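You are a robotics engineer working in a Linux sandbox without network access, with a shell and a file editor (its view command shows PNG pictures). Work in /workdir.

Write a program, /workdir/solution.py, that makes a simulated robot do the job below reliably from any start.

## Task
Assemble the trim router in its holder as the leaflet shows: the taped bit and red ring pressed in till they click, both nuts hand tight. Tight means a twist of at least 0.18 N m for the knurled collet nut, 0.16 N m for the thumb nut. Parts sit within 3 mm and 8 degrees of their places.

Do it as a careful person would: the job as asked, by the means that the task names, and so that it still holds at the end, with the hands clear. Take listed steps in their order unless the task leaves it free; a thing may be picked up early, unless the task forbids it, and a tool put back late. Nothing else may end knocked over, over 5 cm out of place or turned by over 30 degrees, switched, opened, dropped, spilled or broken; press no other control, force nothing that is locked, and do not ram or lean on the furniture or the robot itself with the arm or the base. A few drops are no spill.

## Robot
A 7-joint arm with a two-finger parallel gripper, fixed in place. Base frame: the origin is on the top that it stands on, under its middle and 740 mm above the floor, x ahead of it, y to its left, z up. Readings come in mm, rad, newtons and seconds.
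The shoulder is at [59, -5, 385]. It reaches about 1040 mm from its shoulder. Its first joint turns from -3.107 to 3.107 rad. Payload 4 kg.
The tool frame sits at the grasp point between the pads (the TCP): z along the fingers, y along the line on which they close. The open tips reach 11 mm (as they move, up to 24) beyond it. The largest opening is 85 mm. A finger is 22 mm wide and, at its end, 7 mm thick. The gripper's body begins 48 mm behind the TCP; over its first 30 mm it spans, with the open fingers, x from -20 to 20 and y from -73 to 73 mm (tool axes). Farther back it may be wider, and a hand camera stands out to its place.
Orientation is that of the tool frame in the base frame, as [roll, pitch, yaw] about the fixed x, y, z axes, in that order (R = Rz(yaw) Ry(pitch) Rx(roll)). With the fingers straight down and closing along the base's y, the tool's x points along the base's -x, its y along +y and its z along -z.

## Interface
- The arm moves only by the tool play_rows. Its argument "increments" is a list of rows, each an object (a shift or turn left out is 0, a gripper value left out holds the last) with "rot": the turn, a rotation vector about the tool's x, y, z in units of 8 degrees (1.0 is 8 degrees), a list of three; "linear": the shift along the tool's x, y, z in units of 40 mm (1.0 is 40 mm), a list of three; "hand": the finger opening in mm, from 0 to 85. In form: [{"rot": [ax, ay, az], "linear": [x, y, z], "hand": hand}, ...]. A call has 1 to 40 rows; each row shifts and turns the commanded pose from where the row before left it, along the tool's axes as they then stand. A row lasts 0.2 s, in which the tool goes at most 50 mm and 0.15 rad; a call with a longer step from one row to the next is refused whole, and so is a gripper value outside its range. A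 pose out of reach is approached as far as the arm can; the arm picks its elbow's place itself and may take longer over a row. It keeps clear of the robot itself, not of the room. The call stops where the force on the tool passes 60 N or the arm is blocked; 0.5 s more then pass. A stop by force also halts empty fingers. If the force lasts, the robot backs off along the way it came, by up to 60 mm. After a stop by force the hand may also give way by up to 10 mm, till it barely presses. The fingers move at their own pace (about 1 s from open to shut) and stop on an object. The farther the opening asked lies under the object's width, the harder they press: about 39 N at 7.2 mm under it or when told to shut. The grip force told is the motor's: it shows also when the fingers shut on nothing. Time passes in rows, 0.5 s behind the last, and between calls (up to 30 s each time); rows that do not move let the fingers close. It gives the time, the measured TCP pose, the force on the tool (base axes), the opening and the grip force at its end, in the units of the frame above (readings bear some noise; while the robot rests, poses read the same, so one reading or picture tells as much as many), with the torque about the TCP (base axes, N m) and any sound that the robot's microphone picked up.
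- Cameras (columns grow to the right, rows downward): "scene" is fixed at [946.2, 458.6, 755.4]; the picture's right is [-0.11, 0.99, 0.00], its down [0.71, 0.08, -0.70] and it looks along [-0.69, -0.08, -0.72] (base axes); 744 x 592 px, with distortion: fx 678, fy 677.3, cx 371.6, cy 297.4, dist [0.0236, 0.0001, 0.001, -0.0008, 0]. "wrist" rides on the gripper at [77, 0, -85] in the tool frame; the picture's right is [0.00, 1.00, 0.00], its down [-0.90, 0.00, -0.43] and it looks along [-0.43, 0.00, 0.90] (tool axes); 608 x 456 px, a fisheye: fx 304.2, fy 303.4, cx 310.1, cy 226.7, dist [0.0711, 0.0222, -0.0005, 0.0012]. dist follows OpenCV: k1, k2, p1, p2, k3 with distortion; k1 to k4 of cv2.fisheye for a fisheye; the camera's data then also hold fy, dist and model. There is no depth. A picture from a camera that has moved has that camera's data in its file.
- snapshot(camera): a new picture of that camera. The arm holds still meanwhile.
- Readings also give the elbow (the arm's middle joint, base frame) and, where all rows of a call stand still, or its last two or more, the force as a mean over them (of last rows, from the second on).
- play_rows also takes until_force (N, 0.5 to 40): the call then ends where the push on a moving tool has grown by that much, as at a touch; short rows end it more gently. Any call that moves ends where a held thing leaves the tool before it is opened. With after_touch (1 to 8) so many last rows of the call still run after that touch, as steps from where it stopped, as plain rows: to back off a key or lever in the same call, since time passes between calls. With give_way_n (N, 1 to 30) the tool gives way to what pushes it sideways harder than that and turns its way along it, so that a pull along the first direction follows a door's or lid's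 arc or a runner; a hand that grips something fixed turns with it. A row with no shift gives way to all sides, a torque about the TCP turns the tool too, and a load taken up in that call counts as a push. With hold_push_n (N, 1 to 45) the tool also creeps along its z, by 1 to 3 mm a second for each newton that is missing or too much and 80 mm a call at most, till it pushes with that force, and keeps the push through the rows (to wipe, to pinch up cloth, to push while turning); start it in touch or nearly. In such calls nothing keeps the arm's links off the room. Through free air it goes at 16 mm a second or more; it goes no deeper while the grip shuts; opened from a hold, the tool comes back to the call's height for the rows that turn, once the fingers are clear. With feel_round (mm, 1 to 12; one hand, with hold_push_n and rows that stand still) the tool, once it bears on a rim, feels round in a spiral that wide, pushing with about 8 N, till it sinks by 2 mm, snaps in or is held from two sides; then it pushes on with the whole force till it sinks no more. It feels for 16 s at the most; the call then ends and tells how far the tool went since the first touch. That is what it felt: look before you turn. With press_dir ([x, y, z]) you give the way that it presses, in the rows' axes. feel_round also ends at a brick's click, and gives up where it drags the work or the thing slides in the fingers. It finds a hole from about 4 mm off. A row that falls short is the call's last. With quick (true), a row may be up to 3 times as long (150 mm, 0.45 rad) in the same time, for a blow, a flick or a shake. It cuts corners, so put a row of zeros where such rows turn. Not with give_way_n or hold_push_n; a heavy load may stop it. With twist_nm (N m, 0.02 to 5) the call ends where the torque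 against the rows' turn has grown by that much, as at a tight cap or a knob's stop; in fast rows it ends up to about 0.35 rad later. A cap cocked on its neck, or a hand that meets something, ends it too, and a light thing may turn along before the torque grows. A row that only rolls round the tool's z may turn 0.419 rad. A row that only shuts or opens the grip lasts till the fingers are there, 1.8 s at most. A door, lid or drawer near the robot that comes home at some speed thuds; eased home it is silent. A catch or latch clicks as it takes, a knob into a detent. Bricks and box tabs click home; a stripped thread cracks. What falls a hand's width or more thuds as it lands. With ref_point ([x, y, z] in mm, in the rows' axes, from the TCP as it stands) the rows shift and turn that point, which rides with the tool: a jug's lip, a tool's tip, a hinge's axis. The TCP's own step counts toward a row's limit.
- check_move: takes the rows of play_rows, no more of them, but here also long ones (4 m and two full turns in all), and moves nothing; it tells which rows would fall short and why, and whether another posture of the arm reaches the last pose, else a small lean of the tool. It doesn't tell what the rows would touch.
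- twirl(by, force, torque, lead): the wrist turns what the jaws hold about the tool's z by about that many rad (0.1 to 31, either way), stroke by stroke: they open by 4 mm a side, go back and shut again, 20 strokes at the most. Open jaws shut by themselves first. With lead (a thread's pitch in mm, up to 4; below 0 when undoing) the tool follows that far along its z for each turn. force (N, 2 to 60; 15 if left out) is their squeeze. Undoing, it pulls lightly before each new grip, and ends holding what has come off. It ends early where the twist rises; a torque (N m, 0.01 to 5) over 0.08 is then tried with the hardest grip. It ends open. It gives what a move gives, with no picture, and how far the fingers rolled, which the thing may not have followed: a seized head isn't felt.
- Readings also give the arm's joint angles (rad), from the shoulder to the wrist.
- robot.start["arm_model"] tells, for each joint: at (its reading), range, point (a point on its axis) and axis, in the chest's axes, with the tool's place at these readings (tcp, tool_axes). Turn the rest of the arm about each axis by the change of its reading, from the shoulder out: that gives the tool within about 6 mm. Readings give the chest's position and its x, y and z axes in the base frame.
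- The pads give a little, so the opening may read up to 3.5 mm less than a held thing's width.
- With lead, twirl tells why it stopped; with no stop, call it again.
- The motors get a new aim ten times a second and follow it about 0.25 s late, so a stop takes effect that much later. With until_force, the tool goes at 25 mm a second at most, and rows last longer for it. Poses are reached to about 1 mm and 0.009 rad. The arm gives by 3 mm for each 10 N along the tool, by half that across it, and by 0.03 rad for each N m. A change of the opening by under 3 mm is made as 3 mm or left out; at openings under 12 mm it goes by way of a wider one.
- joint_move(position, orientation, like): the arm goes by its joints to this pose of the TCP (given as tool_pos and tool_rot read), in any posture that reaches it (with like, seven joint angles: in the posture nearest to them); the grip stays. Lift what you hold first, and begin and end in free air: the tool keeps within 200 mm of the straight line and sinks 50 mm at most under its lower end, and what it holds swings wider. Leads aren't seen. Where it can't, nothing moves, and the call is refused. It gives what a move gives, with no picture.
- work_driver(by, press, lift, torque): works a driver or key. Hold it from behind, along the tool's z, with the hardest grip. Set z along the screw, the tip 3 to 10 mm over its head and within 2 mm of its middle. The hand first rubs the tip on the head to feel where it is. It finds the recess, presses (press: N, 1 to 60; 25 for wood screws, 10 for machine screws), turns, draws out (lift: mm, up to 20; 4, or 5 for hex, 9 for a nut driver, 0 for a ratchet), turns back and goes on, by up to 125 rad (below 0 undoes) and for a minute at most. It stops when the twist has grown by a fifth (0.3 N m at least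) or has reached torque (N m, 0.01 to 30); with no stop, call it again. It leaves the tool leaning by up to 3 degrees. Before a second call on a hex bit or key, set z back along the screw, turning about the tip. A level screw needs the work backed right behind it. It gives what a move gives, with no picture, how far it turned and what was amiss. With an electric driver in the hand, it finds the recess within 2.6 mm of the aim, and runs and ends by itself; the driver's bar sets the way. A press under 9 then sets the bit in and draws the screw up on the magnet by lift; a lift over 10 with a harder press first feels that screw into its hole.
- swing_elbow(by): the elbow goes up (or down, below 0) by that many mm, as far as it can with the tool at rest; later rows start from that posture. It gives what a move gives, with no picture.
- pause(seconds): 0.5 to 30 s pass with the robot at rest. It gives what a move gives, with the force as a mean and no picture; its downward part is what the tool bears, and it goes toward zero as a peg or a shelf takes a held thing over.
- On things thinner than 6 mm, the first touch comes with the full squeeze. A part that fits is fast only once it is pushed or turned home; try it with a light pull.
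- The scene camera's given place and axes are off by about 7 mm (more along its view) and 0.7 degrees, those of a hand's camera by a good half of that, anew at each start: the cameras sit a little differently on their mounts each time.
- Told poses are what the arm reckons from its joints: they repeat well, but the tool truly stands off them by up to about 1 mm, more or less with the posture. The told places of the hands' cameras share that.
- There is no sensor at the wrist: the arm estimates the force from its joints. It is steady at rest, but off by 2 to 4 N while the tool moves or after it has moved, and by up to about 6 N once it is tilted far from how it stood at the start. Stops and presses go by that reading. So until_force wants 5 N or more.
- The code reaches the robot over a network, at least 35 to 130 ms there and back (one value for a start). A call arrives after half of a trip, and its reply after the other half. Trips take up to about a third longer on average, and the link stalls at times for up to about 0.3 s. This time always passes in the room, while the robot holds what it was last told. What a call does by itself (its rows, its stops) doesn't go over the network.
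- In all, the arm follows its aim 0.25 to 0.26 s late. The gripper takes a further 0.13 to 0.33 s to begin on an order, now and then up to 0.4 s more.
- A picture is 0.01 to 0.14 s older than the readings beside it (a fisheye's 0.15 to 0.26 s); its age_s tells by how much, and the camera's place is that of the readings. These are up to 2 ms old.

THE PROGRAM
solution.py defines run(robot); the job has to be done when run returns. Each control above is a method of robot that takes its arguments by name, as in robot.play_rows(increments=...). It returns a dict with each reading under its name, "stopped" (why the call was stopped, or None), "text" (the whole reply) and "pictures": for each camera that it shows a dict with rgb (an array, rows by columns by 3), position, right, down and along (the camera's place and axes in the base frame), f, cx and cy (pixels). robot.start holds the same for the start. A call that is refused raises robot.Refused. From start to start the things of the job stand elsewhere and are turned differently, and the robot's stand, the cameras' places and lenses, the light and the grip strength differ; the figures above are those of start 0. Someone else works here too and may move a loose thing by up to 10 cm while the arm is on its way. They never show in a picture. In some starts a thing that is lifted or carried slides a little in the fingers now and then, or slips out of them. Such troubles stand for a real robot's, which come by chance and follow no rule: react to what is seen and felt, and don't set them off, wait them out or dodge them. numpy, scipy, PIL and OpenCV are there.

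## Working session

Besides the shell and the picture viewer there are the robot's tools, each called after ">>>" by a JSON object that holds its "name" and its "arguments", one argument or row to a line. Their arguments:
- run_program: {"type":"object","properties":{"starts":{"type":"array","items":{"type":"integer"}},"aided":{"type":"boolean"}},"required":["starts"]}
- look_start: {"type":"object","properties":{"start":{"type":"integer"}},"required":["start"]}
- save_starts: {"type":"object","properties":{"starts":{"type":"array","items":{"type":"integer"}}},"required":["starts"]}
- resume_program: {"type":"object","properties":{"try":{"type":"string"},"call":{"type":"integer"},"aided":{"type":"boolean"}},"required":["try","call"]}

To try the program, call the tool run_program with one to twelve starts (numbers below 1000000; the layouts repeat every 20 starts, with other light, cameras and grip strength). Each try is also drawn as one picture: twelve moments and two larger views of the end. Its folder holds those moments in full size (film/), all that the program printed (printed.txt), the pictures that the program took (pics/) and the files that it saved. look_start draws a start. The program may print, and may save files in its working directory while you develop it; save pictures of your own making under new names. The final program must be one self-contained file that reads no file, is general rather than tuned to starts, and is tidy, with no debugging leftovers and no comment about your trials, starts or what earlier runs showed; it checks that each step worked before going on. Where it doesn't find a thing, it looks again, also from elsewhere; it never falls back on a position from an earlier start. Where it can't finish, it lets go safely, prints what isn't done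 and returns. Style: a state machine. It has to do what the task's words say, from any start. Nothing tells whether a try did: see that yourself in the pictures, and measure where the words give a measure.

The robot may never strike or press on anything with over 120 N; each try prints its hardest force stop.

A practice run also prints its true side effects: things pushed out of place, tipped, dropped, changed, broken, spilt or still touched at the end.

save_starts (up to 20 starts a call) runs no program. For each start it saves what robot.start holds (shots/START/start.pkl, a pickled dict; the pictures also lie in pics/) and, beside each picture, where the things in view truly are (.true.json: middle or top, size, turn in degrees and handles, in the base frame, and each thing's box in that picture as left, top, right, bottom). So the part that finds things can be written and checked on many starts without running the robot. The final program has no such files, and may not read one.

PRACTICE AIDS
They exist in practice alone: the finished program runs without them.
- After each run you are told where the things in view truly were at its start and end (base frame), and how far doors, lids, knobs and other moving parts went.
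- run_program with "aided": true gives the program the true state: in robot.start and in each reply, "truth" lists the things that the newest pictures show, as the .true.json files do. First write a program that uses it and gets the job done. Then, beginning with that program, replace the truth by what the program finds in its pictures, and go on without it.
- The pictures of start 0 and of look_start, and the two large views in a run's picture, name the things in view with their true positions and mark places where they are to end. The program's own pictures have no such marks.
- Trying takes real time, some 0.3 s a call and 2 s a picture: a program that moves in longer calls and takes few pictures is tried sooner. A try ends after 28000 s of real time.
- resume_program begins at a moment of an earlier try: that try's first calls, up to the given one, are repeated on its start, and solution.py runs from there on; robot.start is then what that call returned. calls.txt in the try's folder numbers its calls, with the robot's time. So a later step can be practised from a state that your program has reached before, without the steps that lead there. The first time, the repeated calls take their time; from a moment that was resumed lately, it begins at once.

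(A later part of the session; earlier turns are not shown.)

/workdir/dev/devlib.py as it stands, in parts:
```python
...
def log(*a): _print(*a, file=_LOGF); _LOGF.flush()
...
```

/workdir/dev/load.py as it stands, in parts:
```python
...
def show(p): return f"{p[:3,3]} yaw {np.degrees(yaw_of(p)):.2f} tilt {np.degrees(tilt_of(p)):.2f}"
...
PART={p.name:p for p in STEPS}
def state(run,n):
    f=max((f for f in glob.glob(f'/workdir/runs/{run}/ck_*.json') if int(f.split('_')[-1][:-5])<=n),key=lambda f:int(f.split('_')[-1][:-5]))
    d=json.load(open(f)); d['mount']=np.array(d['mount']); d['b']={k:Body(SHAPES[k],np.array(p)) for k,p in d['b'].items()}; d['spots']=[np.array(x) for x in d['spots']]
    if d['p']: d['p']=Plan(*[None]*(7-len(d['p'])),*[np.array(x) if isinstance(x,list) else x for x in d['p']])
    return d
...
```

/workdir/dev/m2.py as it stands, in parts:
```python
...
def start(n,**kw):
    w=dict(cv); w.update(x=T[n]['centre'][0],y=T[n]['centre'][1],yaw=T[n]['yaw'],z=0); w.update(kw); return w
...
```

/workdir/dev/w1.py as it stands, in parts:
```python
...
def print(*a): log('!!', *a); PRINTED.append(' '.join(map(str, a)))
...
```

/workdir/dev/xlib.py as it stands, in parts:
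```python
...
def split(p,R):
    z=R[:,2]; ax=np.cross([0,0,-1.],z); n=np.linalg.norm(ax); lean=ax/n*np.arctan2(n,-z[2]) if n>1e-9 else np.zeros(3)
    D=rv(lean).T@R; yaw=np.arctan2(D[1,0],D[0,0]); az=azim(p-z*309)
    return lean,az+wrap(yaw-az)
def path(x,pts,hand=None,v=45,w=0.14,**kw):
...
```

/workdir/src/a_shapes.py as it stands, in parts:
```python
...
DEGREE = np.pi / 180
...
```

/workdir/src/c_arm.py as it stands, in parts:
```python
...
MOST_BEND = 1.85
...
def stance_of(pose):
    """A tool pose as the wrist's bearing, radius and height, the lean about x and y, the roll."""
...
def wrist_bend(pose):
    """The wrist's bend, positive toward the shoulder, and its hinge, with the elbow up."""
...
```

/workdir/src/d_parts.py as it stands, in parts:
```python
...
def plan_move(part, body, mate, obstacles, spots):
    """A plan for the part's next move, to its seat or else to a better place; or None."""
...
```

```bash
cd /workdir; cat src/b_seeing.py
```

```text
# ----------------------------------------------------------------------- seeing

# Colours against the table's, as log(red / green), log(green / blue) and log brightness,
# each with its spread.
PAINTS = {
    "table": ((0, 0, -0.1), (0.028, 0.036, 0.3)),
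    "blue": ((-0.27, -0.26, -0.9), (0.1, 0.1, 0.5)),
    "wood": ((0.16, 0.17, -0.5), (0.04, 0.06, 0.45)),
    "brass": ((0.14, 0.5, -0.4), (0.06, 0.19, 0.5)),
    "orange": ((0.37, 0.38, -0.4), (0.09, 0.16, 0.45)),
    "red": ((0.55, 0.02, -0.5), (0.2, 0.1, 0.5)),
    "black": ((-0.04, -0.09, -1.05), (0.05, 0.08, 0.32)),
    "steel": ((-0.06, -0.115, -0.2), (0.035, 0.045, 0.33)),
}


class Shot:
    """One picture with its camera. `mount` corrects the camera's told pose."""

    def __init__(self, picture, mount=np.eye(4), hand=None):
        self.picture, self.hand = picture, hand
        self.told = np.eye(4)
        axes = np.column_stack([picture["right"], picture["down"], picture["along"]])
        self.told[:3, :3] = Rotation.from_matrix(axes).as_matrix()
        self.told[:3, 3] = picture["position"]
        self.camera = self.told @ mount
        self.focal = np.array([picture["f"], picture.get("fy", picture["f"])])
        self.centre = np.array([picture["cx"], picture["cy"]])
        self.lens = np.array(picture.get("dist", np.zeros(5)), float)
        self.fisheye = picture.get("model") == "fisheye"
        self.rgb = cv2.GaussianBlur(picture["rgb"].astype(np.float32), (0, 0), 0.6)
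        self.size = np.array(self.rgb.shape[1::-1])

    @property
    def eye(self):
        return self.camera[:3, 3]

    def project(self, points, camera=None):
        camera = self.camera if camera is None else camera
        seen = (points - camera[:3, 3]) @ camera[:3, :3]
        side, k = norm(seen[..., :2]) + 1e-9, self.lens
        if self.fisheye:
            angle = np.arctan2(side, seen[..., 2])
            bent = angle * np.polyval([k[3], k[2], k[1], k[0], 1], angle ** 2)
        else:
            slope = side / np.maximum(seen[..., 2], 1e-3)
            bent = slope * np.polyval([k[4], k[1], k[0], 1], slope ** 2)
        return seen[..., :2] * (bent / side)[..., None] * self.focal + self.centre

    def rays(self, pixels):
        flat = (np.asarray(pixels, float) - self.centre) / self.focal
        bent, k = norm(flat) + 1e-9, self.lens
        terms = [k[3], k[2], k[1], k[0], 1] if self.fisheye else [k[4], k[1], k[0], 1]
        straight = bent
        for _ in range(8):
            straight = bent / np.polyval(terms, straight ** 2)
        angle = straight if self.fisheye else np.arctan(straight)
        seen = np.concatenate([flat * (np.sin(angle) / bent)[..., None],
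                               np.cos(angle)[..., None]], axis=-1)
        return seen @ self.camera[:3, :3].T

    def point_at(self, pixels, height):
        """Where the rays of these pixels meet a level plane."""
        rays = self.rays(pixels)
        return self.eye + rays * (height - self.eye[2]) / np.minimum(rays[..., 2:], -0.05)

    def inside(self, pixels, margin=3):
        return ((pixels > margin) & (pixels < self.size - 1 - margin)).all(axis=-1)

    def pixel_size(self, point):
        return norm(point - self.eye) / self.focal[0]

    def shows(self, points, bodies):
        """Which points lie in the picture and are hidden neither by a body nor by the hand."""
        pixels = self.project(points)
        free = self.inside(pixels)
        if self.hand is not None:
            free &= sample(self.hand_outline, pixels) < 0.5
        lengths = norm(self.eye - points)
        ways = (self.eye - points) / lengths[:, None]
        for body in bodies:
            radius = body.shape.radius
            along = np.clip(((body.middle - points) * ways).sum(axis=1), 0, lengths)
            test = free & (norm(points + ways * along[:, None] - body.middle) < radius)
            if test.any():
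                first = max(0.0, along[test].min() - radius) + 2
                last = min(along[test].max() + radius, lengths[test].min())
                steps = np.r_[0.5, 1.1, np.arange(first, last, 1.2 + radius / 40)]
                trail = points[test, None] + ways[test, None] * steps[:, None]
                free[test] = body.distance(trail).min(axis=1) > -0.12
        return free

    def hand_outline(self):
        mask = np.zeros(self.size[::-1], np.uint8)
        for solid in self.hand.shape.solids[:1] + self.hand.shape.solids[5:]:
            pixels = self.project(placed(self.hand.pose, solid.skin(12)))
            cv2.fillConvexPoly(mask, cv2.convexHull(pixels.round().astype(np.int32)), 1)
        return cv2.dilate(mask, np.ones((3, 3), np.uint8)).astype(np.float32)

    def paints(self):
        """For each paint, how likely it is at each pixel."""
        red, green, blue = np.moveaxis(np.log(cv2.GaussianBlur(self.rgb, (0, 0), 0.7) + 8), 2, 0)
        tones = np.dstack([red - green, green - blue, (red + green + blue) / 3])
        tones -= np.median(tones[::4, ::4], axis=(0, 1))
        for _ in range(2):
            plain = (np.abs(tones) < (0.05, 0.07, 0.5)).all(axis=2).astype(np.float32)
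            share = cv2.blur(plain, (121, 121)) + 0.02
            tones -= cv2.blur(tones * plain[..., None], (121, 121)) / share[..., None]
        squares = np.array([(((tones - mean) / spread) ** 2).sum(axis=2)
                            for mean, spread in np.float32(list(PAINTS.values()))])
        odds = (1 + squares / 6) ** -5
        return dict(zip(PAINTS, odds / (odds.sum(axis=0) + 0.003)))

    def edge_maps(self):
        """For each of eight directions, how clearly an edge crosses it at each pixel."""
        dx, dy = (cv2.Sobel(self.rgb, cv2.CV_32F, i, 1 - i, scale=0.125) for i in (1, 0))
        xx, xy, yy = (dx * dx).sum(axis=2), (dx * dy).sum(axis=2), (dy * dy).sum(axis=2)
        slopes = [np.sqrt(np.abs(xx * c * c + 2 * xy * c * s + yy * s * s), dtype=np.float32)
                  for c, s in ((np.cos(a), np.sin(a)) for a in np.arange(8) * np.pi / 8)]
        clear = [np.maximum(slopes[i] - 1.3 * slopes[i - 4] - 0.7, 0) for i in range(8)]
        return np.array([cv2.GaussianBlur(c / (c + 4), (0, 0), 0.7) for c in clear])


def sample(image, pixels):
    flat = np.asarray(pixels, np.float32).reshape(-1, 1, 2)
    rows = [cv2.remap(image, flat[i:i + 30000], None, cv2.INTER_LINEAR,
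                      borderMode=cv2.BORDER_REPLICATE) for i in range(0, len(flat), 30000)]
    return np.concatenate(rows).reshape(np.shape(pixels)[:-1] + image.shape[2:])


class Outline:
    """The edges of a body that one picture should show, and where it does show them."""

    def __init__(self, shot, body, others=(), spacing=3.0):
        self.shot, self.body = shot, body
        points, ways = body.shape.edges(placed(inverse(body.pose), shot.eye),
                                        spacing * shot.pixel_size(body.middle))
        world = placed(body.pose, points)
        shown = shot.shows(world, [body, *others]) & (world[:, 2] > -1)
        self.points, self.ways = points[shown], ways[shown]

    def trace(self):
        """The edge points in the picture, with the directions across them."""
        pixels = self.shot.project(placed(self.body.pose, self.points))
        along = self.shot.project(placed(self.body.pose, self.points + 0.1 * self.ways)) - pixels
        along /= norm(along)[:, None] + 1e-9
        return pixels, np.c_[-along[:, 1], along[:, 0]]

    def snap(self, reach):
        """Looks across each edge point, up to `reach` pixels, for the nearest clear edge."""
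        pixels, self.across = self.trace()
        if not len(pixels):
            self.found, self.weight, self.offset = pixels, np.zeros(0), np.zeros(0)
            return
        steps = np.arange(-reach - 1, reach + 1.01, 0.25)
        line = pixels[:, None] + self.across[:, None] * steps[:, None]
        along = (self.across[:, ::-1] * [1, -1])[:, None]
        profile = sum(sample(self.shot.rgb, line + along * side) for side in (-1, 0, 1)) / 3
        slope = cv2.GaussianBlur(norm(profile[:, 4:] - profile[:, :-4]), (5, 1), 1)
        before, here, after = slope[:, :-2], slope[:, 1:-1], slope[:, 2:]
        steps = steps[3:-3]
        peaks = here * (here >= before) * (here > after)
        best = np.arange(len(pixels)), np.argmax(peaks * np.exp(-(steps / reach) ** 2), axis=1)
        bend = np.minimum(before[best] - 2 * here[best] + after[best], -1e-6)
        self.offset = steps[best[1]] + np.clip((before - after)[best] / (2 * bend), -1, 1) / 4
        self.found = pixels + self.across * self.offset[:, None]
        self.weight = np.clip((peaks[best] - 2.5) / 12, 0, 1)

    def misses(self, pose, camera):
        """How far, in pixels, the edges found lie from those of the body at this pose."""
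        pixels = self.shot.project(placed(pose, self.points), camera)
        return ((pixels - self.found) * self.across).sum(axis=1)

    def agreement(self):
        return np.sqrt(self.weight) * np.exp(-(self.offset / 0.9) ** 4)


def solve(misses, weights, spread, start, scale):
    """Robust least squares over small corrections, each with the spread that it may have."""
    free = np.flatnonzero(spread)
    change = start.copy()
    for _ in range(4):
        error = misses(change)
        nudges = np.eye(len(spread))[free] * 1e-4
        slopes = np.array([(misses(change + nudge) - error) / 1e-4 for nudge in nudges])
        trust = weights / (1 + (error / scale) ** 2) ** 2
        prior = 1 / spread[free] ** 2
        change[free] -= np.linalg.solve((slopes * trust) @ slopes.T + np.diag(prior),
                                        (slopes * trust) @ error + prior * change[free])
    return change


def fit(body, shots, spread, others=(), axes=np.eye(4), reaches=(4, 2.5, 1.5, 1.5)):
    """The body moved so that its edges lie on those in the pictures.

    `spread` tells how far it may shift along and turn about the three `axes`.
    """
    pivot = frame(body.middle, turn_of(axes))
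    local = inverse(pivot) @ body.pose
    spread, change = np.array(spread, float), np.zeros(6)
    fitted = Body(body.shape, body.pose)

    def moved(by):
        return pivot @ frame(by[:3], by[3:]) @ local

    def misses(by):
        return np.concatenate([o.misses(moved(by), o.shot.camera) for o in outlines])

    for i, reach in enumerate(reaches):
        if i % 2 == 0:
            outlines = [Outline(shot, fitted, others) for shot in shots]
        for outline in outlines:
            outline.snap(reach)
        weights = np.concatenate([outline.weight for outline in outlines])
        change = solve(misses, weights, spread, change, reach / 2)
        fitted.pose = moved(change)
    for outline in outlines:
        outline.snap(1.5)
    agreement = np.concatenate([outline.agreement() for outline in outlines])
    fitted.match = agreement.sum() / max(len(agreement), 20 * len(shots))
    return fitted


def best_fit(bodies, shots, spread, others=(), **options):
    fits = (fit(body, shots, spread, others, **options) for body in bodies)
    return max(fits, key=lambda body: body.match)


def best_shift(outline, reach):
    """The shift in the picture, up to `reach` pixels, that lays most of an outline on edges."""
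    pixels, across = outline.trace()
    if len(pixels) < 10:
        return 0.0, np.zeros(2)
    steps = np.arange(-reach, reach + 1)
    bins = np.round(np.arctan2(across[:, 1], across[:, 0]) / (np.pi / 8)).astype(int) % 8
    columns, rows = (np.clip(pixels[:, i, None].round().astype(int) + steps, 0,
                             outline.shot.size[i] - 1) for i in (0, 1))
    score = outline.shot.edge_maps[bins[:, None, None], rows[:, :, None], columns[:, None, :]]
    score = score.mean(axis=0)
    row, column = np.unravel_index(score.argmax(), score.shape)
    return score[row, column], steps[[column, row]]


def search(shape, poses, shot, reach, spread, others=(), keep=3):
    """Tries a shape at these poses, each shifted level by up to `reach` mm; the best fit."""
    tried = []
    for pose in poses:
        body = Body(shape, pose)
        pixels = int(min(45, reach / shot.pixel_size(body.middle)) + 1)
        score, shift = best_shift(Outline(shot, body, others, spacing=5), pixels)
        middle = shot.point_at(shot.project(body.middle) + shift, body.middle[2])
        tried.append((score, Body(shape, frame(middle - body.middle) @ pose)))
    tried.sort(key=lambda entry: -entry[0])
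    return best_fit([body for _, body in tried[:keep]], [shot], spread, others)


def calibrate(shots, holder, motor):
    """Finds the hand camera's true mount from views all round the motor.

    Corrects the shots and the two bodies in place and returns the mount.
    """
    bodies, loose = [holder, motor], (12, 12, 12, 0.02, 0.02, 0.03)
    outlines = []
    for shot, (i, body) in itertools.product(shots, enumerate(bodies)):
        others = [bodies[1 - i]] if body is holder else []
        outline = Outline(shot, search(body.shape, [body.pose], shot, 14, loose, others), others)
        outline.snap(1.5)
        outline.weight *= outline.body.match > 0.4
        outline.body = body
        outlines.append(outline)
    starts = {body: body.pose for body in bodies}

    def poses(by):
        together = frame((by[6], by[7], 0), Z * by[8])
        return {holder: starts[holder] @ together,
                motor: starts[motor] @ together @ frame((by[9], by[10], 0), Z * by[11])}

    def misses(by):
        mount, now = frame(by[:3], by[3:6]), poses(by)
        return np.concatenate([o.misses(now[o.body], o.shot.told @ mount) for o in outlines])

    spread = np.array([5, 5, 8, 0.01, 0.01, 0.01, 20, 20, 0.1, 0.5, 0.5, 0.01])
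    change = np.zeros(12)
    for scale in (20, 3, 1, 0.75, 0.75):
        change = solve(misses, np.concatenate([o.weight for o in outlines]), spread, change, scale)
        mount = frame(change[:3], change[3:6])
        for shot in shots:
            shot.camera = shot.told @ mount
        for body, pose in poses(change).items():
            body.pose = pose
        if scale < 5:
            outlines = [Outline(shot, body, [motor] if body is holder else [])
                        for shot in shots for body in bodies]
            for outline in outlines:
                outline.snap(1 + scale / 1.5)
    for body in bodies:
        body.match = np.concatenate([o.agreement() for o in outlines if o.body is body]).mean()
    return mount


def in_view(body, shot, others):
    """How much of the body's coat lies in the picture with nothing else before it."""
    return shot.shows(placed(body.pose, body.shape.coat.skin[::7]), others).mean()


def paint_share(body, shots, others=()):
    """How much of what the pictures show of the body's coat has its colour."""
    skin = body.shape.coat.skin
    points = placed(body.pose, skin[::1 + len(skin) // 150])
    seen = []
    for shot in shots:
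        pixels = shot.project(points[shot.shows(points, [body, *others])])
        if len(pixels):
            seen.append(sample(shot.paints[body.shape.paint], pixels))
    return np.concatenate(seen).mean() if seen else 0.0


def stencil(coat, cell):
    """A filter that answers to a body's footprint and against its surroundings."""
    count = int((coat.shape.radius + 14) / cell)
    steps = cell * np.arange(-count, count + 1)
    space = np.stack(np.meshgrid(steps, steps, steps), axis=-1) + coat.middle
    inner = (coat.distance(space).min(axis=2) < 0.7).astype(np.uint8)
    hull = cv2.fillConvexPoly(inner.copy(), cv2.convexHull(cv2.findNonZero(inner)), 1)
    away = cv2.distanceTransform(1 - hull, cv2.DIST_L2, 3) * cell
    outer = (away > 4) & (away < 13)
    return (inner / inner.sum() - 0.8 * outer / outer.sum()).astype(np.float32)


def guesses(shape, attitude, shots, centre, reach, cell=2.5):
    """Places where the colours speak for a shape in this attitude: (score, likely poses)."""
    coat = Body(shape.coat, attitude)
    attitude = frame(-coat.middle * (1, 1, 0)) @ attitude
    level = placed(attitude, shape.face)[2]
    steps = np.arange(-reach, reach, cell)
    grid = np.dstack(np.meshgrid(centre[0] + steps, centre[1] + steps, level))
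    # A toppled base shows its dark grip and its shaded underside as well as its steel.
    shaded = shape is BASE and tilt_of(attitude) > 1
    votes, views = 0.0, 0.3
    for shot in shots:
        pixels, odds = shot.project(grid), shot.paints[shape.paint] + shaded * shot.paints["black"]
        weight = shot.inside(pixels) * (1 - sample(shot.hand_outline, pixels))
        votes, views = votes + weight * sample(odds, pixels), views + weight
    evidence, mask = (votes / views).astype(np.float32), stencil(coat, cell)
    same_all_round = np.sin(tilt_of(attitude)) < 0.1 and isinstance(shape.solids[0], Round)
    count = 1 if same_all_round else int(1.5 * norm(placed(attitude, shape.skin)[:, :2]).max())
    yaws = np.arange(count) * 2 * np.pi / count
    spins = (cv2.getRotationMatrix2D([len(mask) // 2] * 2, -yaw / DEGREE, 1) for yaw in yaws)
    scores = np.array([cv2.filter2D(evidence, -1, cv2.warpAffine(mask, spin, mask.shape))
                       for spin in spins])
    best = scores.max(axis=0)
    for _ in range(6):
        row, column = np.unravel_index(best.argmax(), best.shape)
        here, at = scores[:, row, column], grid[row, column] * (1, 1, 0)
        if best[row, column] > 0.06:
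            likely = yaws[here > 0.7 * here.max()]
            yield here.max(), [frame(at, Z * yaw) @ attitude for yaw in likely]
        best[norm(grid - grid[row, column]) < shape.coat.radius] = 0


def inside(body, others):
    return any(np.mean(other.distance(body.skin) < -2) > 0.25 for other in others)


def borne(body, others, slack):
    """Whether a body lies on or at a thing that its colour tells it from."""
    bearers = [other for other in others if other.shape.paint not in (None, body.shape.paint)]
    return body.gap(bearers, floor=-30) < slack


def sightings(shape, attitudes, shots, centre, reach, others):
    """What looks like a shape within `reach` mm of a place, by its colour and then by its edges.

    Returns bodies with their merits, the best first.
    """
    found = []
    likely = [guess for pose in attitudes for guess in guesses(shape, pose, shots, centre, reach)]
    for score, poses in sorted(likely, key=lambda guess: -guess[0]):
        if len(found) > 20 or any(merit > 1.5 * score for merit, _ in found):
            break
        guess, coat = Body(shape, poses[0]), Body(shape.coat, poses[0])
        near = [other for other in others
                if norm(other.middle - coat.middle) < other.shape.radius + 200]
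        afloat = len(attitudes) > 1 and guess.bottom > 1 and not borne(guess, near, 9)
        if afloat or inside(coat, near):
            continue
        views = [shot for shot in shots if in_view(guess, shot, near) > 0.6]
        views = sorted(views, key=lambda shot: shot.pixel_size(coat.middle))[:5]
        spread = (4, 4, 2 * (guess.bottom > 16.5), 0, 0, 0.1 * (len(poses) > 1))
        for shot in views[:2]:
            body = fit(search(shape, poses, shot, 6, spread, near), views, spread, near)
            found.append((np.sqrt(body.match * score), body))
    return sorted(found, key=lambda entry: -entry[0])


def detect(shape, attitude, shots, centre, reach, others):
    """A shape found in a known attitude within `reach` mm of a place, or None."""
    found = sightings(shape, [attitude], shots, centre, reach, others)
    return found[0][1] if found and found[0][0] > 0.38 else None


def traces(shape, shots, centre, reach, others):
    """Where a shape may have come to rest, in any attitude and on any of the others."""
    attitudes = [raised(pose, level) for pose in shape.attitudes for level in range(0, 200, 17)]
    return [body for merit, body in sightings(shape, attitudes, shots, centre, reach, others)
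            if merit > 0.2]


def leaning(body, shots, others):
    """Fits of a body that is roughly in its place, but may lean any way."""
    shape, pivot = body.shape, placed(body.pose, body.shape.face)
    leans = [placed(turned(Z, 2 * np.pi * i / count), 0.035 * count * X)
             for count in (5, 10, 15, 20) for i in range(count)]
    spins = (0, 0.15, -0.15, 3, -3, np.pi) if isinstance(shape.solids[0], Slab) else (0,)
    poses = [frame(pivot, lean) @ turned(Z, spin) @ frame(-pivot) @ body.pose
             for lean in leans for spin in spins]
    poses = [raised(pose, max(0, -Body(shape, pose).bottom)) for pose in poses]
    zoom = np.clip(shape.radius / shots[0].pixel_size(pivot) / 60, 0.6, 2)
    loose, reaches = (8, 8, 12, 0.2, 0.2, 0.15), (8 * zoom, 6 * zoom, 4 * zoom, 3, 2, 1.5)
    rough = [search(shape, poses, shot, 4 + shape.radius / 4, loose, others, 6) for shot in shots]
    return [fit(body, shots, loose, others, reaches=reaches) for body in rough]


def right_way_round(body, shots, others):
    """A nut as it was found or end for end, whichever accounts for more of the edges seen."""
    def support(body):
        outlines = [Outline(shot, body, others) for shot in shots]
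        for outline in outlines:
            outline.snap(1.5)
        return sum((outline.agreement() - 0.3).sum() for outline in outlines)

    ends = [body, body.spun(body.pose[:3, 0] * np.pi)]
    return max((fit(end, shots, (1, 1, 0.5, 0, 0, 0.05), others) for end in ends), key=support)


def settle(shape, shots, place, others):
    """A shape found in close views as it came to rest, perhaps leaning on another; or None."""
    others = [other for other in others if norm(other.middle - place) < other.shape.radius + 200]
    found = traces(shape, shots, place, 30 + shape.radius / 2, others)
    starts = {round(tilt_of(body.pose)): body for body in reversed(found)}.values()
    for body in [body for start in starts for body in leaning(start, shots, others)]:
        if not body.askew:
            body = body.levelled().grounded() if body.bottom < 7 else body.levelled()
            body = fit(body, shots, (2, 2, 2 * (body.bottom > 1), 0, 0, 0.05), others)
        if body.bottom > -3 and (borne(body, others, 4) or body.bottom < 1 and not body.askew):
            found.append(body)
    found = [body for body in found if paint_share(body, shots, others) > 0.12
             and np.mean([in_view(body, shot, others) for shot in shots]) > 0.4]
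    best = max(found, key=lambda body: body.match - 0.12 * body.askew, default=None)
    if best is None or best.match < 0.36 + 0.06 * best.askew:
        return None
    return right_way_round(best, shots, others) if shape.rests is ROLLING else best


def landmarks(shots):
    """Points in space that show the same detail in two pictures."""
    sift, seen, points = cv2.SIFT_create(contrastThreshold=0.02), [], []
    for shot in shots:
        grey = cv2.normalize(shot.rgb.mean(axis=2), None, 0, 255, cv2.NORM_MINMAX, cv2.CV_8U)
        keys, looks = sift.detectAndCompute(grey, (shot.hand_outline < 0.5).astype(np.uint8))
        if len(keys) > 2:
            seen.append((shot.eye, shot.rays([key.pt for key in keys]), looks))
    for (eye, rays, looks), (eye2, rays2, looks2) in itertools.combinations(seen, 2):
        for best, second in cv2.BFMatcher().knnMatch(looks, looks2, k=2):
            ray, ray2 = rays[best.queryIdx], rays2[best.trainIdx]
            if best.distance < 0.8 * second.distance and ray @ ray2 < np.cos(0.12):
                lengths = np.linalg.lstsq(np.c_[ray, -ray2], eye2 - eye, rcond=None)[0]
                here, there = eye + ray * lengths[0], eye2 + ray2 * lengths[1]
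                if lengths.min() > 60 and norm(here - there) < 2.5:
                    points.append((here + there) / 2)
    return np.reshape(points, (-1, 3))


def find_leaflet(shots, centre):
    """The leaflet, as the leaning plane that holds most of the details seen round the centre."""
    points = landmarks(shots)
    points = points[(np.abs(points[:, 2] - 145) < 125) & (norm((points - centre)[:, :2]) > 80)]
    most, leaflet = 25, None
    for yaw in np.arange(360) * DEGREE if len(points) else ():
        along, back, up = placed(turned(Z, -yaw), points - centre).T
        foot = back - LEAFLET_SLOPE * up
        on_plane = np.abs(foot[:, None] - foot[::5]) < 4
        on_plane = on_plane[:, on_plane.sum(axis=0).argmax()]
        on_plane &= np.abs(along - np.median(along[on_plane])) < 210
        if on_plane.sum() > most:
            # Of its two ends, the one nearer to the centre was seen well.
            middle = max(np.percentile(along[on_plane], (3, 97)) + (194, -194), key=abs)
            most = on_plane.sum()
            leaflet = frame(centre, Z * yaw) @ frame((middle, foot[on_plane].mean(), 0))
    return None if leaflet is None else Body(LEAFLET, leaflet)


def find_holder(shots):
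    """The holder, found under the motor's blue housing, or None."""
    best, holder = 1.0, None
    for shot in shots:
        red, _, blue = np.moveaxis(shot.rgb / np.median(shot.rgb, axis=(0, 1)), 2, 0)
        mask = ((blue - red) / (blue + red + 0.1) > 0.3).astype(np.uint8)
        mask = cv2.morphologyEx(mask, cv2.MORPH_CLOSE, np.ones((5, 5), np.uint8))
        _, _, sizes, middles = cv2.connectedComponentsWithStats(mask)
        for size, middle in zip(sizes[1:, cv2.CC_STAT_AREA], middles[1:]):
            at = shot.point_at(middle, 65)
            if 150 < size * shot.pixel_size(at) ** 2 < 9000 and norm(at[:2]) < 900:
                poses = [frame(at * (1, 1, 0), Z * yaw) for yaw in np.arange(9) * np.pi / 18]
                motor = Body(MOTOR, poses[0])
                body = search(HOLDER, poses, shot, 35, (30, 30, 0, 0, 0, 0.2), [motor])
                score = body.match + search(MOTOR, [body.pose], shot, 8, (10, 10, 0, 0, 0, 0)).match
                if score > best:
                    best, holder = score, body
    return holder


def turned_to_slit(collar, shots):
    """The collar turned so that its slit lies where its rim shows least colour."""
    yaws = np.arange(180) * np.pi / 90
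    rim = placed(collar.pose, np.c_[27.5 * np.sin(yaws), -27.5 * np.cos(yaws), 0 * yaws + 12])
    colour = sum(sample(shot.paints[collar.shape.paint], shot.project(rim)) for shot in shots)
    smooth = sum(np.roll(colour, shift) for shift in range(-3, 4))
    return Body(collar.shape, collar.pose @ turned(Z, yaws[smooth.argmin()]), collar.match)
```

```bash
cd /workdir/dev; cat ed.py load.py g5.py sm.sh lg.sh devlib.py; ls
```

```text
def sub(f,a,b):
    f='/workdir/'+f; s=open(f).read(); assert s.count(a)==1,(f,a,s.count(a)); open(f,'w').write(s.replace(a,b))
def cut(f,a,b,new):
    f='/workdir/'+f; s=open(f).read(); i=s.index(a); j=s.index(b,i+1) if b else len(s); open(f,'w').write(s[:i]+new+s[j:])
import sys,pickle,time,json,glob,os
for f in sorted(glob.glob('/workdir/src/[a-y]_*.py')): exec(compile(open(f).read(),f,'exec'))
from PIL import Image, ImageDraw
np.set_printoptions(precision=2,suppress=True,linewidth=200)
def sheet(ims,cols,name,labels=None):
    w,h=ims[0].size; rows=(len(ims)+cols-1)//cols
    S=Image.new('RGB',(w*cols,h*rows))
    for i,im in enumerate(ims):
        S.paste(im,((i%cols)*w,(i//cols)*h))
        if labels: ImageDraw.Draw(S).text(((i%cols)*w+3,(i//cols)*h+3),str(labels[i]),fill=(255,255,0))
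    S.save('/workdir/pics/'+name)
def overlay(shot,bodies,others=(),size=400,half=None,centre=None,dots=True):
    c=bodies[0].middle if centre is None else centre; half=half or bodies[0].shape.radius*1.3
    uv=shot.project(c); h=half/shot.pixel_size(c)
    rgb=(255*(shot.picture['rgb']/255.)**.8).astype(np.uint8)
    im=Image.fromarray(rgb).transform((size,size),Image.EXTENT,(uv[0]-h+.5,uv[1]-h+.5,uv[0]+h+.5,uv[1]+h+.5),Image.BICUBIC); d=ImageDraw.Draw(im)
    for b in bodies if dots else []:
        o=Outline(shot,b,[x for x in list(bodies)+list(others) if x is not b]); o.snap(1.5)
        for u,a in zip((o.trace()[0]-uv+h)*size/(2*h),o.agreement()): d.rectangle([u[0]-.6,u[1]-.6,u[0]+.6,u[1]+.6],fill=(0,255,0) if a>.4 else (255,0,255))
    return im
def show(p): return f"{p[:3,3]} yaw {np.degrees(yaw_of(p)):.2f} tilt {np.degrees(tilt_of(p)):.2f}"
def shots_of(run):
    S=pickle.load(open(glob.glob(f'/workdir/runs/{run}*/shots.pkl')[0],'rb'))
    for p in S: p['rgb']=cv2.imdecode(p['rgb'],1)
    return S
def toolpose(p): return frame(p['tool_pos'],Rotation.from_euler('xyz',p['tool_rot']).as_rotvec())
def mkshot(p,mount=np.eye(4)):
    return Shot(p,mount,Body(hand_shape(round(p['w'])),toolpose(p))) if p['cam']=='wrist' else Shot(p)
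def ck(run,n):
    d=json.load(open(glob.glob(f'/workdir/runs/{run}*/ck_{n}.json')[0]))
    shapes = dict([('block', BLOCK), ('rest', REST), ('leaflet', LEAFLET), ('wall', WALL), ('stand', STAND), ('motor', MOTOR), ('holder', HOLDER)] + [(p.name, p.shape) for p in STEPS])
    return np.array(d['mount']),{k:Body(shapes[k],np.array(p)) for k,p in d['b'].items()}
SHAPES = dict([('block', BLOCK), ('rest', REST), ('leaflet', LEAFLET), ('wall', WALL), ('stand', STAND), ('motor', MOTOR), ('holder', HOLDER)] + [(p.name, p.shape) for p in STEPS])
PART={p.name:p for p in STEPS}
def state(run,n):
    f=max((f for f in glob.glob(f'/workdir/runs/{run}/ck_*.json') if int(f.split('_')[-1][:-5])<=n),key=lambda f:int(f.split('_')[-1][:-5]))
    d=json.load(open(f)); d['mount']=np.array(d['mount']); d['b']={k:Body(SHAPES[k],np.array(p)) for k,p in d['b'].items()}; d['spots']=[np.array(x) for x in d['spots']]
    if d['p']: d['p']=Plan(*[None]*(7-len(d['p'])),*[np.array(x) if isinstance(x,list) else x for x in d['p']])
    return d
def at_call(run,n):
    return [p for p in shots_of(run+'/../'+run) if p['n']<=n][-1]
def shots_of(run):
    S=[p for f in sorted(glob.glob(f'/workdir/runs/{run}/shots*.pkl')) for p in pickle.load(open(f,'rb'))]
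    for p in S: p['rgb']=cv2.imdecode(p['rgb'],1)
    return S
def whole(shot,bodies=()):
    im=Image.fromarray((255*(shot.picture['rgb']/255.)**.8).astype(np.uint8)); d=ImageDraw.Draw(im)
    for b in bodies:
        for u in Outline(shot,b,[]).trace()[0]: d.point(tuple(u),fill=(0,255,0))
    return im
exec(open('load.py').read())
st=state('030_start54',371); p=PART['collet nut']; b=st['b'][p.name]; ob=[x for k,x in st['b'].items() if k!=p.name]
print(show(b.pose)); T=list(itertools.islice(quarter_turns(p,b,ob),8)); print(len(T))
for plan,goal in T[:3]:
    print(plan.room,show(goal.pose),show(b.pose@plan.grasp),plan_set_down(p,goal,plan,st['b']['motor'],ob,st['spots']) is not None)
plan,level=T[0]; attitude = frame(-level.middle * (1, 1, 0)) @ level.grounded().pose
free=[s for s in st['spots'] if min(o.distance(s + 5 * Z) for o in ob) > p.shape.radius + 22]; print(len(st['spots']),len(free)); t0=time.time()
for spot in free[::8]:
    r=[]
    for yaw in np.arange(12)*np.pi/6:
        goal=frame(spot,Z*yaw)@attitude; ok=room_for(goal@plan.grasp,plan.opening,ob)>10
        r.append('.' if not ok else str(sum(handy(p,Body(p.shape,goal).spun(Z*y),st['b']['motor'],ob) for y in (-.15,0,.15))))
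    print(spot[:2],''.join(r),end=' | ')
print(time.time()-t0)
g=Body(p.shape,frame(free[8])@attitude); print([(round(pl.room),round(np.degrees(tilt_of(g.pose@pl.grasp)))) for pl in pick_ups(p,g,ob,TURNING)], bites(p,g,TURNING)[:3])
print(Body(hand_shape(26),level.pose@plan.grasp).bottom)
#!/bin/bash
cd /workdir; for d in $(ls -d runs/$1*/); do echo "## $d"; python - $d <<'P'
import sys,re
out='';last=None
for l in open(sys.argv[1]+'log.txt'):
    l=l.strip()
    if l.startswith('#'): continue
    if m:=re.match(r'> (.*) (\w+) @(\d+)',l):
        if m[1]!=last: out+=f" |{m[1].upper()}@{m[3]}"; last=m[1]
        if m[2] in('recover','set_down','shove','make_room'): out+=f" {m[2]}@{m[3]}"
    else: out+=' '+re.sub(r'\s+',' ',l).replace('; the commanded pose is now the measured one','').replace('missing set()','').replace('[ ','[').replace(', ',',')
out=re.sub(r"\((0\.\d|1\.[0-4]),z-?[01]\.\d,a[0-3],m0\.[6-9]\d\)","",out); out=re.sub(r" m(0\.[6-9]\d|1.00)","",out); out=re.sub(r"\((0\.\d|1\.[0-4]),z(3|4|5|6|10|11|12|13)\.\d,a[0-2],m0\.[6-9]\d\)","+",out); out=re.sub(" +"," ",out)
print(out[:int(__import__('os').environ.get('W',2200))])
P
done
#!/bin/bash
cd /workdir; d=${1:+$(ls -d runs/$1*/ | head -1)}; d=${d:-$(ls -d runs/*/ | tail -1)}
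sed "s/stopped in row \([0-9]*\): the force on the tool changed.*/TOUCH\1/; s/play_ //; s/'//g; s/until_force/uf/; s/, /,/g" ${d}log.txt | sed "s/ M=\[[^]]*\]//; s/ q3567=[^ ]*//; s/ t=[0-9]*//" | grep -v "${V:-snap [0-9]}" | cut -c1-${W:-230}


# ---- development only
import pickle as _pickle, time as _time
np.set_printoptions(precision=2, suppress=True, linewidth=220)
LOG = {'shots': [], 'truth': {}, 'tag': ''}
def show(p): return f"{p[:3,3]} yaw {np.degrees(yaw_of(p)):.2f} tilt {np.degrees(tilt_of(p)):.2f}"
_LOGF = open('log.txt', 'w')
_print = print
def log(*a): _print(*a, file=_LOGF); _LOGF.flush()
class Spy:
    """logs every call"""
    def __init__(s, robot):
        s._r = robot; s.start = robot.start; s.Refused = robot.Refused; s.n = 0; s.last = robot.start
        s._truth(robot.start)
        for c, p in (robot.start.get('pictures') or {}).items(): s._keep(c, p, robot.start)
    def _truth(s, o):
        for t in o.get('truth') or []: LOG['truth'][t['name']] = t
    def _keep(s, cam, p, o):
        LOG['shots'].append(dict(p, cam=cam, n=s.n, tag=LOG['tag'], tool_pos=s.last['tool_pos'], tool_rot=s.last['tool_rot'], w=s.last['gripper_width'], truth=o.get('truth')))
    def __getattr__(s, name):
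        def call(**kw):
            o = getattr(s._r, name)(**kw); s.n += 1; s._truth(o)
            if name == 'snapshot':
                s._keep(kw['camera'], o['pictures'][kw['camera']], o)
                log(f"  #{s.n} snap {len(LOG['shots'])-1} {LOG['tag']}"); return o
            if name == 'check_move':
                log(f"  #{s.n} check {o['text']}"); return o
            s.last = o
            k = {a: b for a, b in kw.items() if a != 'increments'}
            if 'increments' in kw:
                k['n'] = len(kw['increments'])
                if 'hand' in kw['increments'][0]: k['hand'] = round(kw['increments'][0]['hand'], 1)
            known = ('text','pictures','truth','time','tool_pos','tool_rot','ft_force','moment','gripper_width','finger_force','joint angles','stopped','elbow','chest position','chest axes','mean force',"joints allow a turn about the tool's z of")
            extra = {a: b for a, b in o.items() if a not in known and not a.startswith('stopped in row')}
            q = o['joint angles']
            log(f"  #{s.n} {name[:5]} {k} t={o['time']:.0f} p={o['tool_pos']} F={o['ft_force']} M={o['moment']} w={o['gripper_width']}/{o['finger_force']} q3567={q[2]:.1f},{q[4]:.1f},{q[5]:.1f},{q[6]:.1f} {(o['stopped'] or '')[:110]} {extra or ''}")
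            return o
        return call
def save_shots():
    out = []
    for p in LOG['shots']:
        p = dict(p); p['rgb'] = cv2.imencode('.png', p['rgb'])[1]; out.append(p)
    for i in range(0, len(out), 50): _pickle.dump(out[i:i + 50], open(f'shots{i // 50:02d}.pkl', 'wb'))
T8.pkl
bitpics.pkl
c1.py
cam.py
cv8.pkl
d1.py
d2.py
devlib.py
dr.py
e1.py
e2.py
e3.py
e4.py
e5.py
ed.py
f1.py
f2.py
f3.py
f4.py
f5.py
f6.py
f7.py
f8.py
f9.py
g1.py
g2.py
g3.py
g4.py
g5.py
h1.py
inj.py
lg.sh
load.py
m1.py
m2.py
m3.py
m4.py
m5.py
meas.py
mk.sh
o0.txt
o1.txt
p1.py
p2.py
par.sh
prep.py
q1.py
q2.py
q3.py
q4.py
q5.py
q6.py
q7.py
q8.py
q9.py
sm.sh
t1.py
t2.py
t3.py
v.pkl
v1.py
v2.py
v3.py
w1.py
wb.pkl
x1.py
x2.py
x3.py
x4.py
x5.py
xlib.py
```

```bash
cd /workdir/dev; time python g5.py; W=3000 ./sm.sh 030_start54
```

```text
[469.39 363.87  18.38] yaw 177.57 tilt 180.00
8
12.122667822169348 [469.78 373.01  12.17] yaw 177.57 tilt 90.00 [468.79 349.63  27.05] yaw -92.43 tilt 144.00 False
15.894213922349607 [467.4  372.8   12.78] yaw -167.43 tilt 90.00 [472.49 349.96  27.05] yaw -77.43 tilt 144.00 False
13.458022789907062 [465.16 371.98  12.52] yaw -152.43 tilt 90.00 [475.99 351.24  27.05] yaw -62.43 tilt 144.00 False
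254 80
[168.4  538.33] ............ | [218.4  513.33] ............ | [268.4  338.33] ............ | [268.4  663.33] ............ | [343.4  663.33] .......0.... | [393.4  613.33] ............ | [418.4  663.33] ....0..0.... | [468.4  338.33] ...3.0000... | [468.4  663.33] ...00.0..... | [518.4  413.33] ....0002.... | 12.500409841537476
[] [(0.24434609527920614, 0.0, 0, array([218.28, 510.49,   4.17])), (-0.24434609527920614, 0.0, 0, array([218.28, 510.49,   4.17])), (0.24434609527920614, 0.0, 4, array([218.28, 510.49,   4.17]))]
3.2895924419435936
## runs/030_start54/
 |COLLET@0 = grip 16 shift [-0.42 0.46 -1.37] pitch -0.7 m 0.80 true [-0.6 -0.2 -1.6] t 0 0 |COLLET NUT@46 T[[346.0,323.0,9.0] y-60 t180] !! collet nut,carry: the move ended early (INJ z205) recover@59 t0/180 T[[343.0,460.0,176.0] y-52 t180] !! collet nut,seat: it does not go in recover@121 set_down@122 t0/180 T[[342.0,460.0,176.0] y-51 t179] !! collet nut,seat: it does not go in recover@181 set_down@182 t0/180 T[[343.0,460.0,176.0] y-48 t180] !! collet nut,seat: it does not go in recover@241 set_down@242 t180/180 l36 set_down@269 t90/90 l36 set_down@303 t180/179 l0 set_down@333 t180/180 l0 set_down@355 t180/180 l0 set_down@379 t180/180 l0 set_down@401 t180/180 l0 set_down@423 t180/180 l0 set_down@447 t180/180 l0 set_down@469 t180/180 l0 set_down@491 t180/180 l0 set_down@514 t180/180 l0 set_down@536 t180/180 l0 set_down@558 t180/180 l0 set_down@580 t180/180 l0 set_down@602 t180/180 l36 set_down@627 t90/90 r7 l54 set_down@658 T[[466.0,338.0,84.0] y-15 t179] !! collet nut,set_down: the arm fell short recover@664 set_down@664 T[[461.0,340.0,58.0] y-15 t179] !! collet nut,set_down: the arm fell short recover@672 set_down@672 T[[462.0,342.0,59.0] y-15 t176] !! collet nut,set_down: the arm fell short recover@680 set_down@680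 T[[462.0,342.0,59.0] y-15 t176] !! collet nut,set_down: the arm fell short recover@688 set_down@688 T[[463.0,344.0,58.0] y-14 t174] !! collet nut,set_down: the arm fell short recover@696 set_down@696 T[[463.0,343.0,58.0] y-15 t173] !! collet nut,set_down: the arm fell short recover@704 set_down@704 T[[464.0,344.0,58.0] y-14 t174] !! collet nut,set_down: the arm fell short recover@712 set_down@712 T[[464.0,344.0,58.0] y-15 t172] !! collet nut,set_down: the arm fell short recover@720 set_down@720 T[[464.0,344.0,58.0] y-15 t172] !! collet nut,set_down: the arm fell short !! Not done: collet nut,bit,collar,base,sole plate,ring,fence,thumb nut
real	0m38.177s
user	0m37.196s
sys	0m0.051s
```

```bash
cd /workdir/dev; cp -r ../src ../src_c6; cat > k1.py <<'E'
exec(open('load.py').read())
import collections
old=reachable
def new(pose, least_bend=None):
    if least_bend is None: least_bend = 0.15 if pose[2,2] > -np.cos(25*DEGREE) else -MOST_BEND
    return old(pose, least_bend)
for d in sorted(glob.glob('/workdir/runs/02[567]_*')):
    run=os.path.basename(d)
    L=[l for l in open(d+'/log.txt') if l.startswith('> bit find')]
    n=int(L[0].split('@')[1]); 
    P=[l for l in open(d+'/log.txt') if l.startswith('> bit pick')]
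    st=state(run,int(P[0].split('@')[1])); p=PART['bit']; b=st['b']['bit']; ob=[x for k,x in st['b'].items() if k!='bit']
    out=[]
    for f in (old,new):
        reachable=f; t0=time.time(); pl=plan_move(p,b,st['b']['motor'],ob,st['spots'])
        out.append(f"{pl.final} bends {wrist_bend(b.pose@pl.approach)[0]:.2f} {wrist_bend(pl.goal@pl.grasp)[0]:.2f} r{pl.room:.0f} {time.time()-t0:.0f}s" if pl else 'None')
    print(run,len(P),*out,sep=' | ',flush=True)
E
python k1.py
```

```text
025_start0 | 1 | True bends 1.24 1.03 r21 0s | True bends 1.24 1.03 r21 0s
025_start10 | 1 | True bends 1.09 1.20 r16 0s | True bends 1.09 1.20 r16 0s
025_start11 | 2 | False bends 0.88 0.52 r4 0s | False bends 0.88 0.52 r4 0s
025_start15 | 2 | False bends -0.24 0.54 r2 1s | False bends -0.24 0.54 r2 1s
025_start7 | 1 | True bends 0.73 0.97 r22 0s | True bends 0.73 0.97 r22 0s
025_start8 | 2 | False bends 0.40 0.36 r13 1s | False bends 0.40 0.36 r13 1s
026_start21 | 2 | False bends 0.01 0.62 r5 0s | False bends 0.01 0.62 r5 0s
026_start22 | 1 | True bends 0.71 1.01 r3 0s | True bends 0.71 1.01 r3 0s
026_start23 | 3 | False bends 0.80 0.97 r11 1s | False bends 0.80 0.97 r11 1s
026_start24 | 1 | True bends 1.41 1.06 r5 0s | True bends 1.41 1.06 r5 0s
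026_start25 | 2 | False bends 0.15 0.44 r8 0s | False bends 0.15 0.44 r8 0s
026_start26 | 2 | False bends 0.01 0.66 r30 0s | False bends 0.01 0.66 r30 0s
026_start29 | 3 | False bends 0.12 0.29 r2 1s | False bends 0.12 0.29 r2 1s
027_start32 | 3 | False bends 0.14 0.51 r22 0s | False bends 0.14 0.51 r22 0s
027_start33 | 4 | False bends 0.64 0.55 r21 0s | False bends 0.64 0.55 r21 0s
027_start34 | 1 | True bends 1.72 0.94 r2 0s | True bends 1.72 0.94 r2 0s
027_start36 | 3 | False bends -0.09 0.84 r17 3s | False bends -0.09 0.84 r17 3s
027_start37 | 1 | True bends 1.80 1.00 r15 0s | True bends 1.80 1.00 r15 0s
027_start38 | 3 | False bends 0.42 0.82 r4 3s | False bends 0.42 0.82 r4 3s
027_start39 | 3 | False bends 0.29 0.48 r17 0s | False bends 0.29 0.48 r17 0s
```

```bash
cd /workdir/dev; cat > k2.py <<'E'
exec(open('load.py').read())
st=state('030_start54',658); pl=st['p']
for t in (pl.start@pl.approach, pl.goal@pl.grasp): print(show(t), wrist_bend(t), stance_of(t))
E
python k2.py; grep -n -E "#6(4[89]|5[0-9]|6[0-6]) " ../runs/030_start54/log.txt | cut -c1-220
```

```text
[448.19 338.02  24.39] yaw 1.75 tilt 126.00 (np.float64(-1.0019650794410655), array([-0.11,  0.99, -0.12])) [  1.18 358.   206.31   0.03  -0.94  -1.14]
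[473.94 348.64  29.26] yaw 61.75 tilt 144.00 (np.float64(1.8009951427858524), array([-0.75,  0.65, -0.16])) [  0.79 713.45 279.65  -0.55   0.3    0.28]
759:  #648 play_ {'n': 10} t=1591 p=[467.5, 320.7, 64.4] F=[-0.3, -0.3, 0.5] M=[0.08, -0.02, 0.05] w=85.1/0.1 q3567=0.3,0.2,0.1,-0.1  
760:  #649 play_ {'n': 10} t=1594 p=[457.4, 340.7, 71.7] F=[0.5, -0.8, 1.2] M=[0.15, 0.1, 0.07] w=85.1/0.0 q3567=0.7,-0.4,-0.3,-0.6  
761:  #650 swing {'by': 200} t=1596 p=[457.4, 340.8, 71.7] F=[1.3, -0.4, 0.9] M=[0.23, 0.33, 0.06] w=85.1/0.1 q3567=0.2,-1.1,-0.6,0.2  {'out of reach, approached as far as the arm can': 'row 1'}
762:  #651 play_ {'n': 7} t=1598 p=[448.0, 338.0, 68.8] F=[0.3, 0.5, 1.6] M=[-0.11, 0.26, -0.06] w=85.1/0.0 q3567=0.1,-1.1,-0.9,-0.1  
763:  #652 snap 133 collet nut pick
764:  #653 play_ {'n': 1, 'hand': 39.6} t=1600 p=[448.0, 338.1, 68.9] F=[0.2, 0.6, 1.5] M=[-0.12, 0.26, -0.08] w=39.7/0.1 q3567=0.1,-1.1,-0.9,-0.1  
765:  #654 play_ {'n': 2} t=1601 p=[448.6, 337.1, 52.1] F=[0.5, -0.6, 1.3] M=[-0.07, 0.27, 0.02] w=39.7/0.0 q3567=0.1,-1.1,-0.9,-0.2  
766:  #655 play_ {'until_force': 6.0, 'n': 8} t=1603 p=[448.8, 336.9, 26.7] F=[0.7, 1.0, 2.0] M=[-0.15, 0.27, -0.26] w=39.7/0.1 q3567=0.1,-1.1,-0.9,-0.2  
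767:  #656 play_ {'until_force': 6.0, 'n': 2} t=1604 p=[447.9, 337.5, 24.1] F=[2.0, 0.6, 1.5] M=[-0.12, 0.29, -0.02] w=39.7/0.0 q3567=0.1,-1.1,-0.9,-0.2  
768:  #657 play_ {'n': 1, 'hand': 16.6} t=1606 p=[447.9, 337.2, 24.0] F=[0.9, 0.1, 1.9] M=[-0.04, 0.2, -0.04] w=25.0/42.8 q3567=0.1,-1.0,-0.9,-0.2  
769:  #658 play_ {'n': 3} t=1607 p=[447.7, 337.4, 59.6] F=[0.8, -0.4, 0.9] M=[-0.03, 0.2, 0.1] w=25.0/42.5 q3567=0.1,-1.1,-0.9,-0.2  
771:  #659 play_ {'n': 10} t=1610 p=[452.7, 359.4, 117.2] F=[1.0, -0.6, 1.1] M=[0.2, 0.22, 0.15] w=25.0/43.1 q3567=0.0,-1.7,-0.6,1.0  
772:  #660 play_ {'n': 10} t=1613 p=[454.2, 365.8, 72.5] F=[1.4, -0.1, -0.1] M=[-0.04, 0.18, -0.06] w=25.0/42.5 q3567=-0.5,-2.3,-1.1,2.4  
773:  #661 swing {'by': 200} t=1614 p=[454.1, 366.0, 72.5] F=[0.4, 0.9, 1.5] M=[0.05, 0.03, 0.09] w=25.0/41.9 q3567=-0.2,-2.6,-1.0,2.5  {'out of reach, approached as far as the arm can': 'row 1'}
774:  #662 play_ {'n': 10} t=1617 p=[471.1, 348.7, 107.2] F=[-1.1, 1.4, -1.8] M=[-0.21, -0.01, 0.1] w=25.0/42.9 q3567=-1.3,-1.8,-2.1,3.1  {'out of reach, approached as far as the arm can': 'row 8 (row 8: joint 6, 7 at it
775:  #663 swing {'by': 200} t=1618 p=[471.0, 348.7, 107.1] F=[-1.1, 1.4, -1.8] M=[-0.22, -0.01, 0.1] w=25.0/42.3 q3567=-1.3,-1.8,-2.0,3.1  {'out of reach, approached as far as the arm can': 'row 1'}
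776:  #664 play_ {'n': 4} t=1619 p=[470.4, 347.7, 103.7] F=[0.0, 0.2, 0.3] M=[-0.09, 0.08, 0.05] w=25.0/42.8 q3567=-1.3,-1.8,-2.0,3.1  {'out of reach, approached as far as the arm can': 'row 1 (row 1: joint 6, 7 at its e
781:  #665 play_ {'n': 9} t=1621 p=[470.3, 347.9, 104.1] F=[0.3, 0.6, -0.7] M=[-0.11, 0.05, -0.01] w=25.0/42.0 q3567=-1.1,-2.0,-2.0,2.1  
782:  #666 play_ {'n': 22} t=1626 p=[309.5, 408.8, 380.6] F=[-0.1, -0.3, -1.0] M=[0.05, -0.15, -0.03] w=25.0/43.1 q3567=-1.5,-2.3,-1.7,1.7  
```

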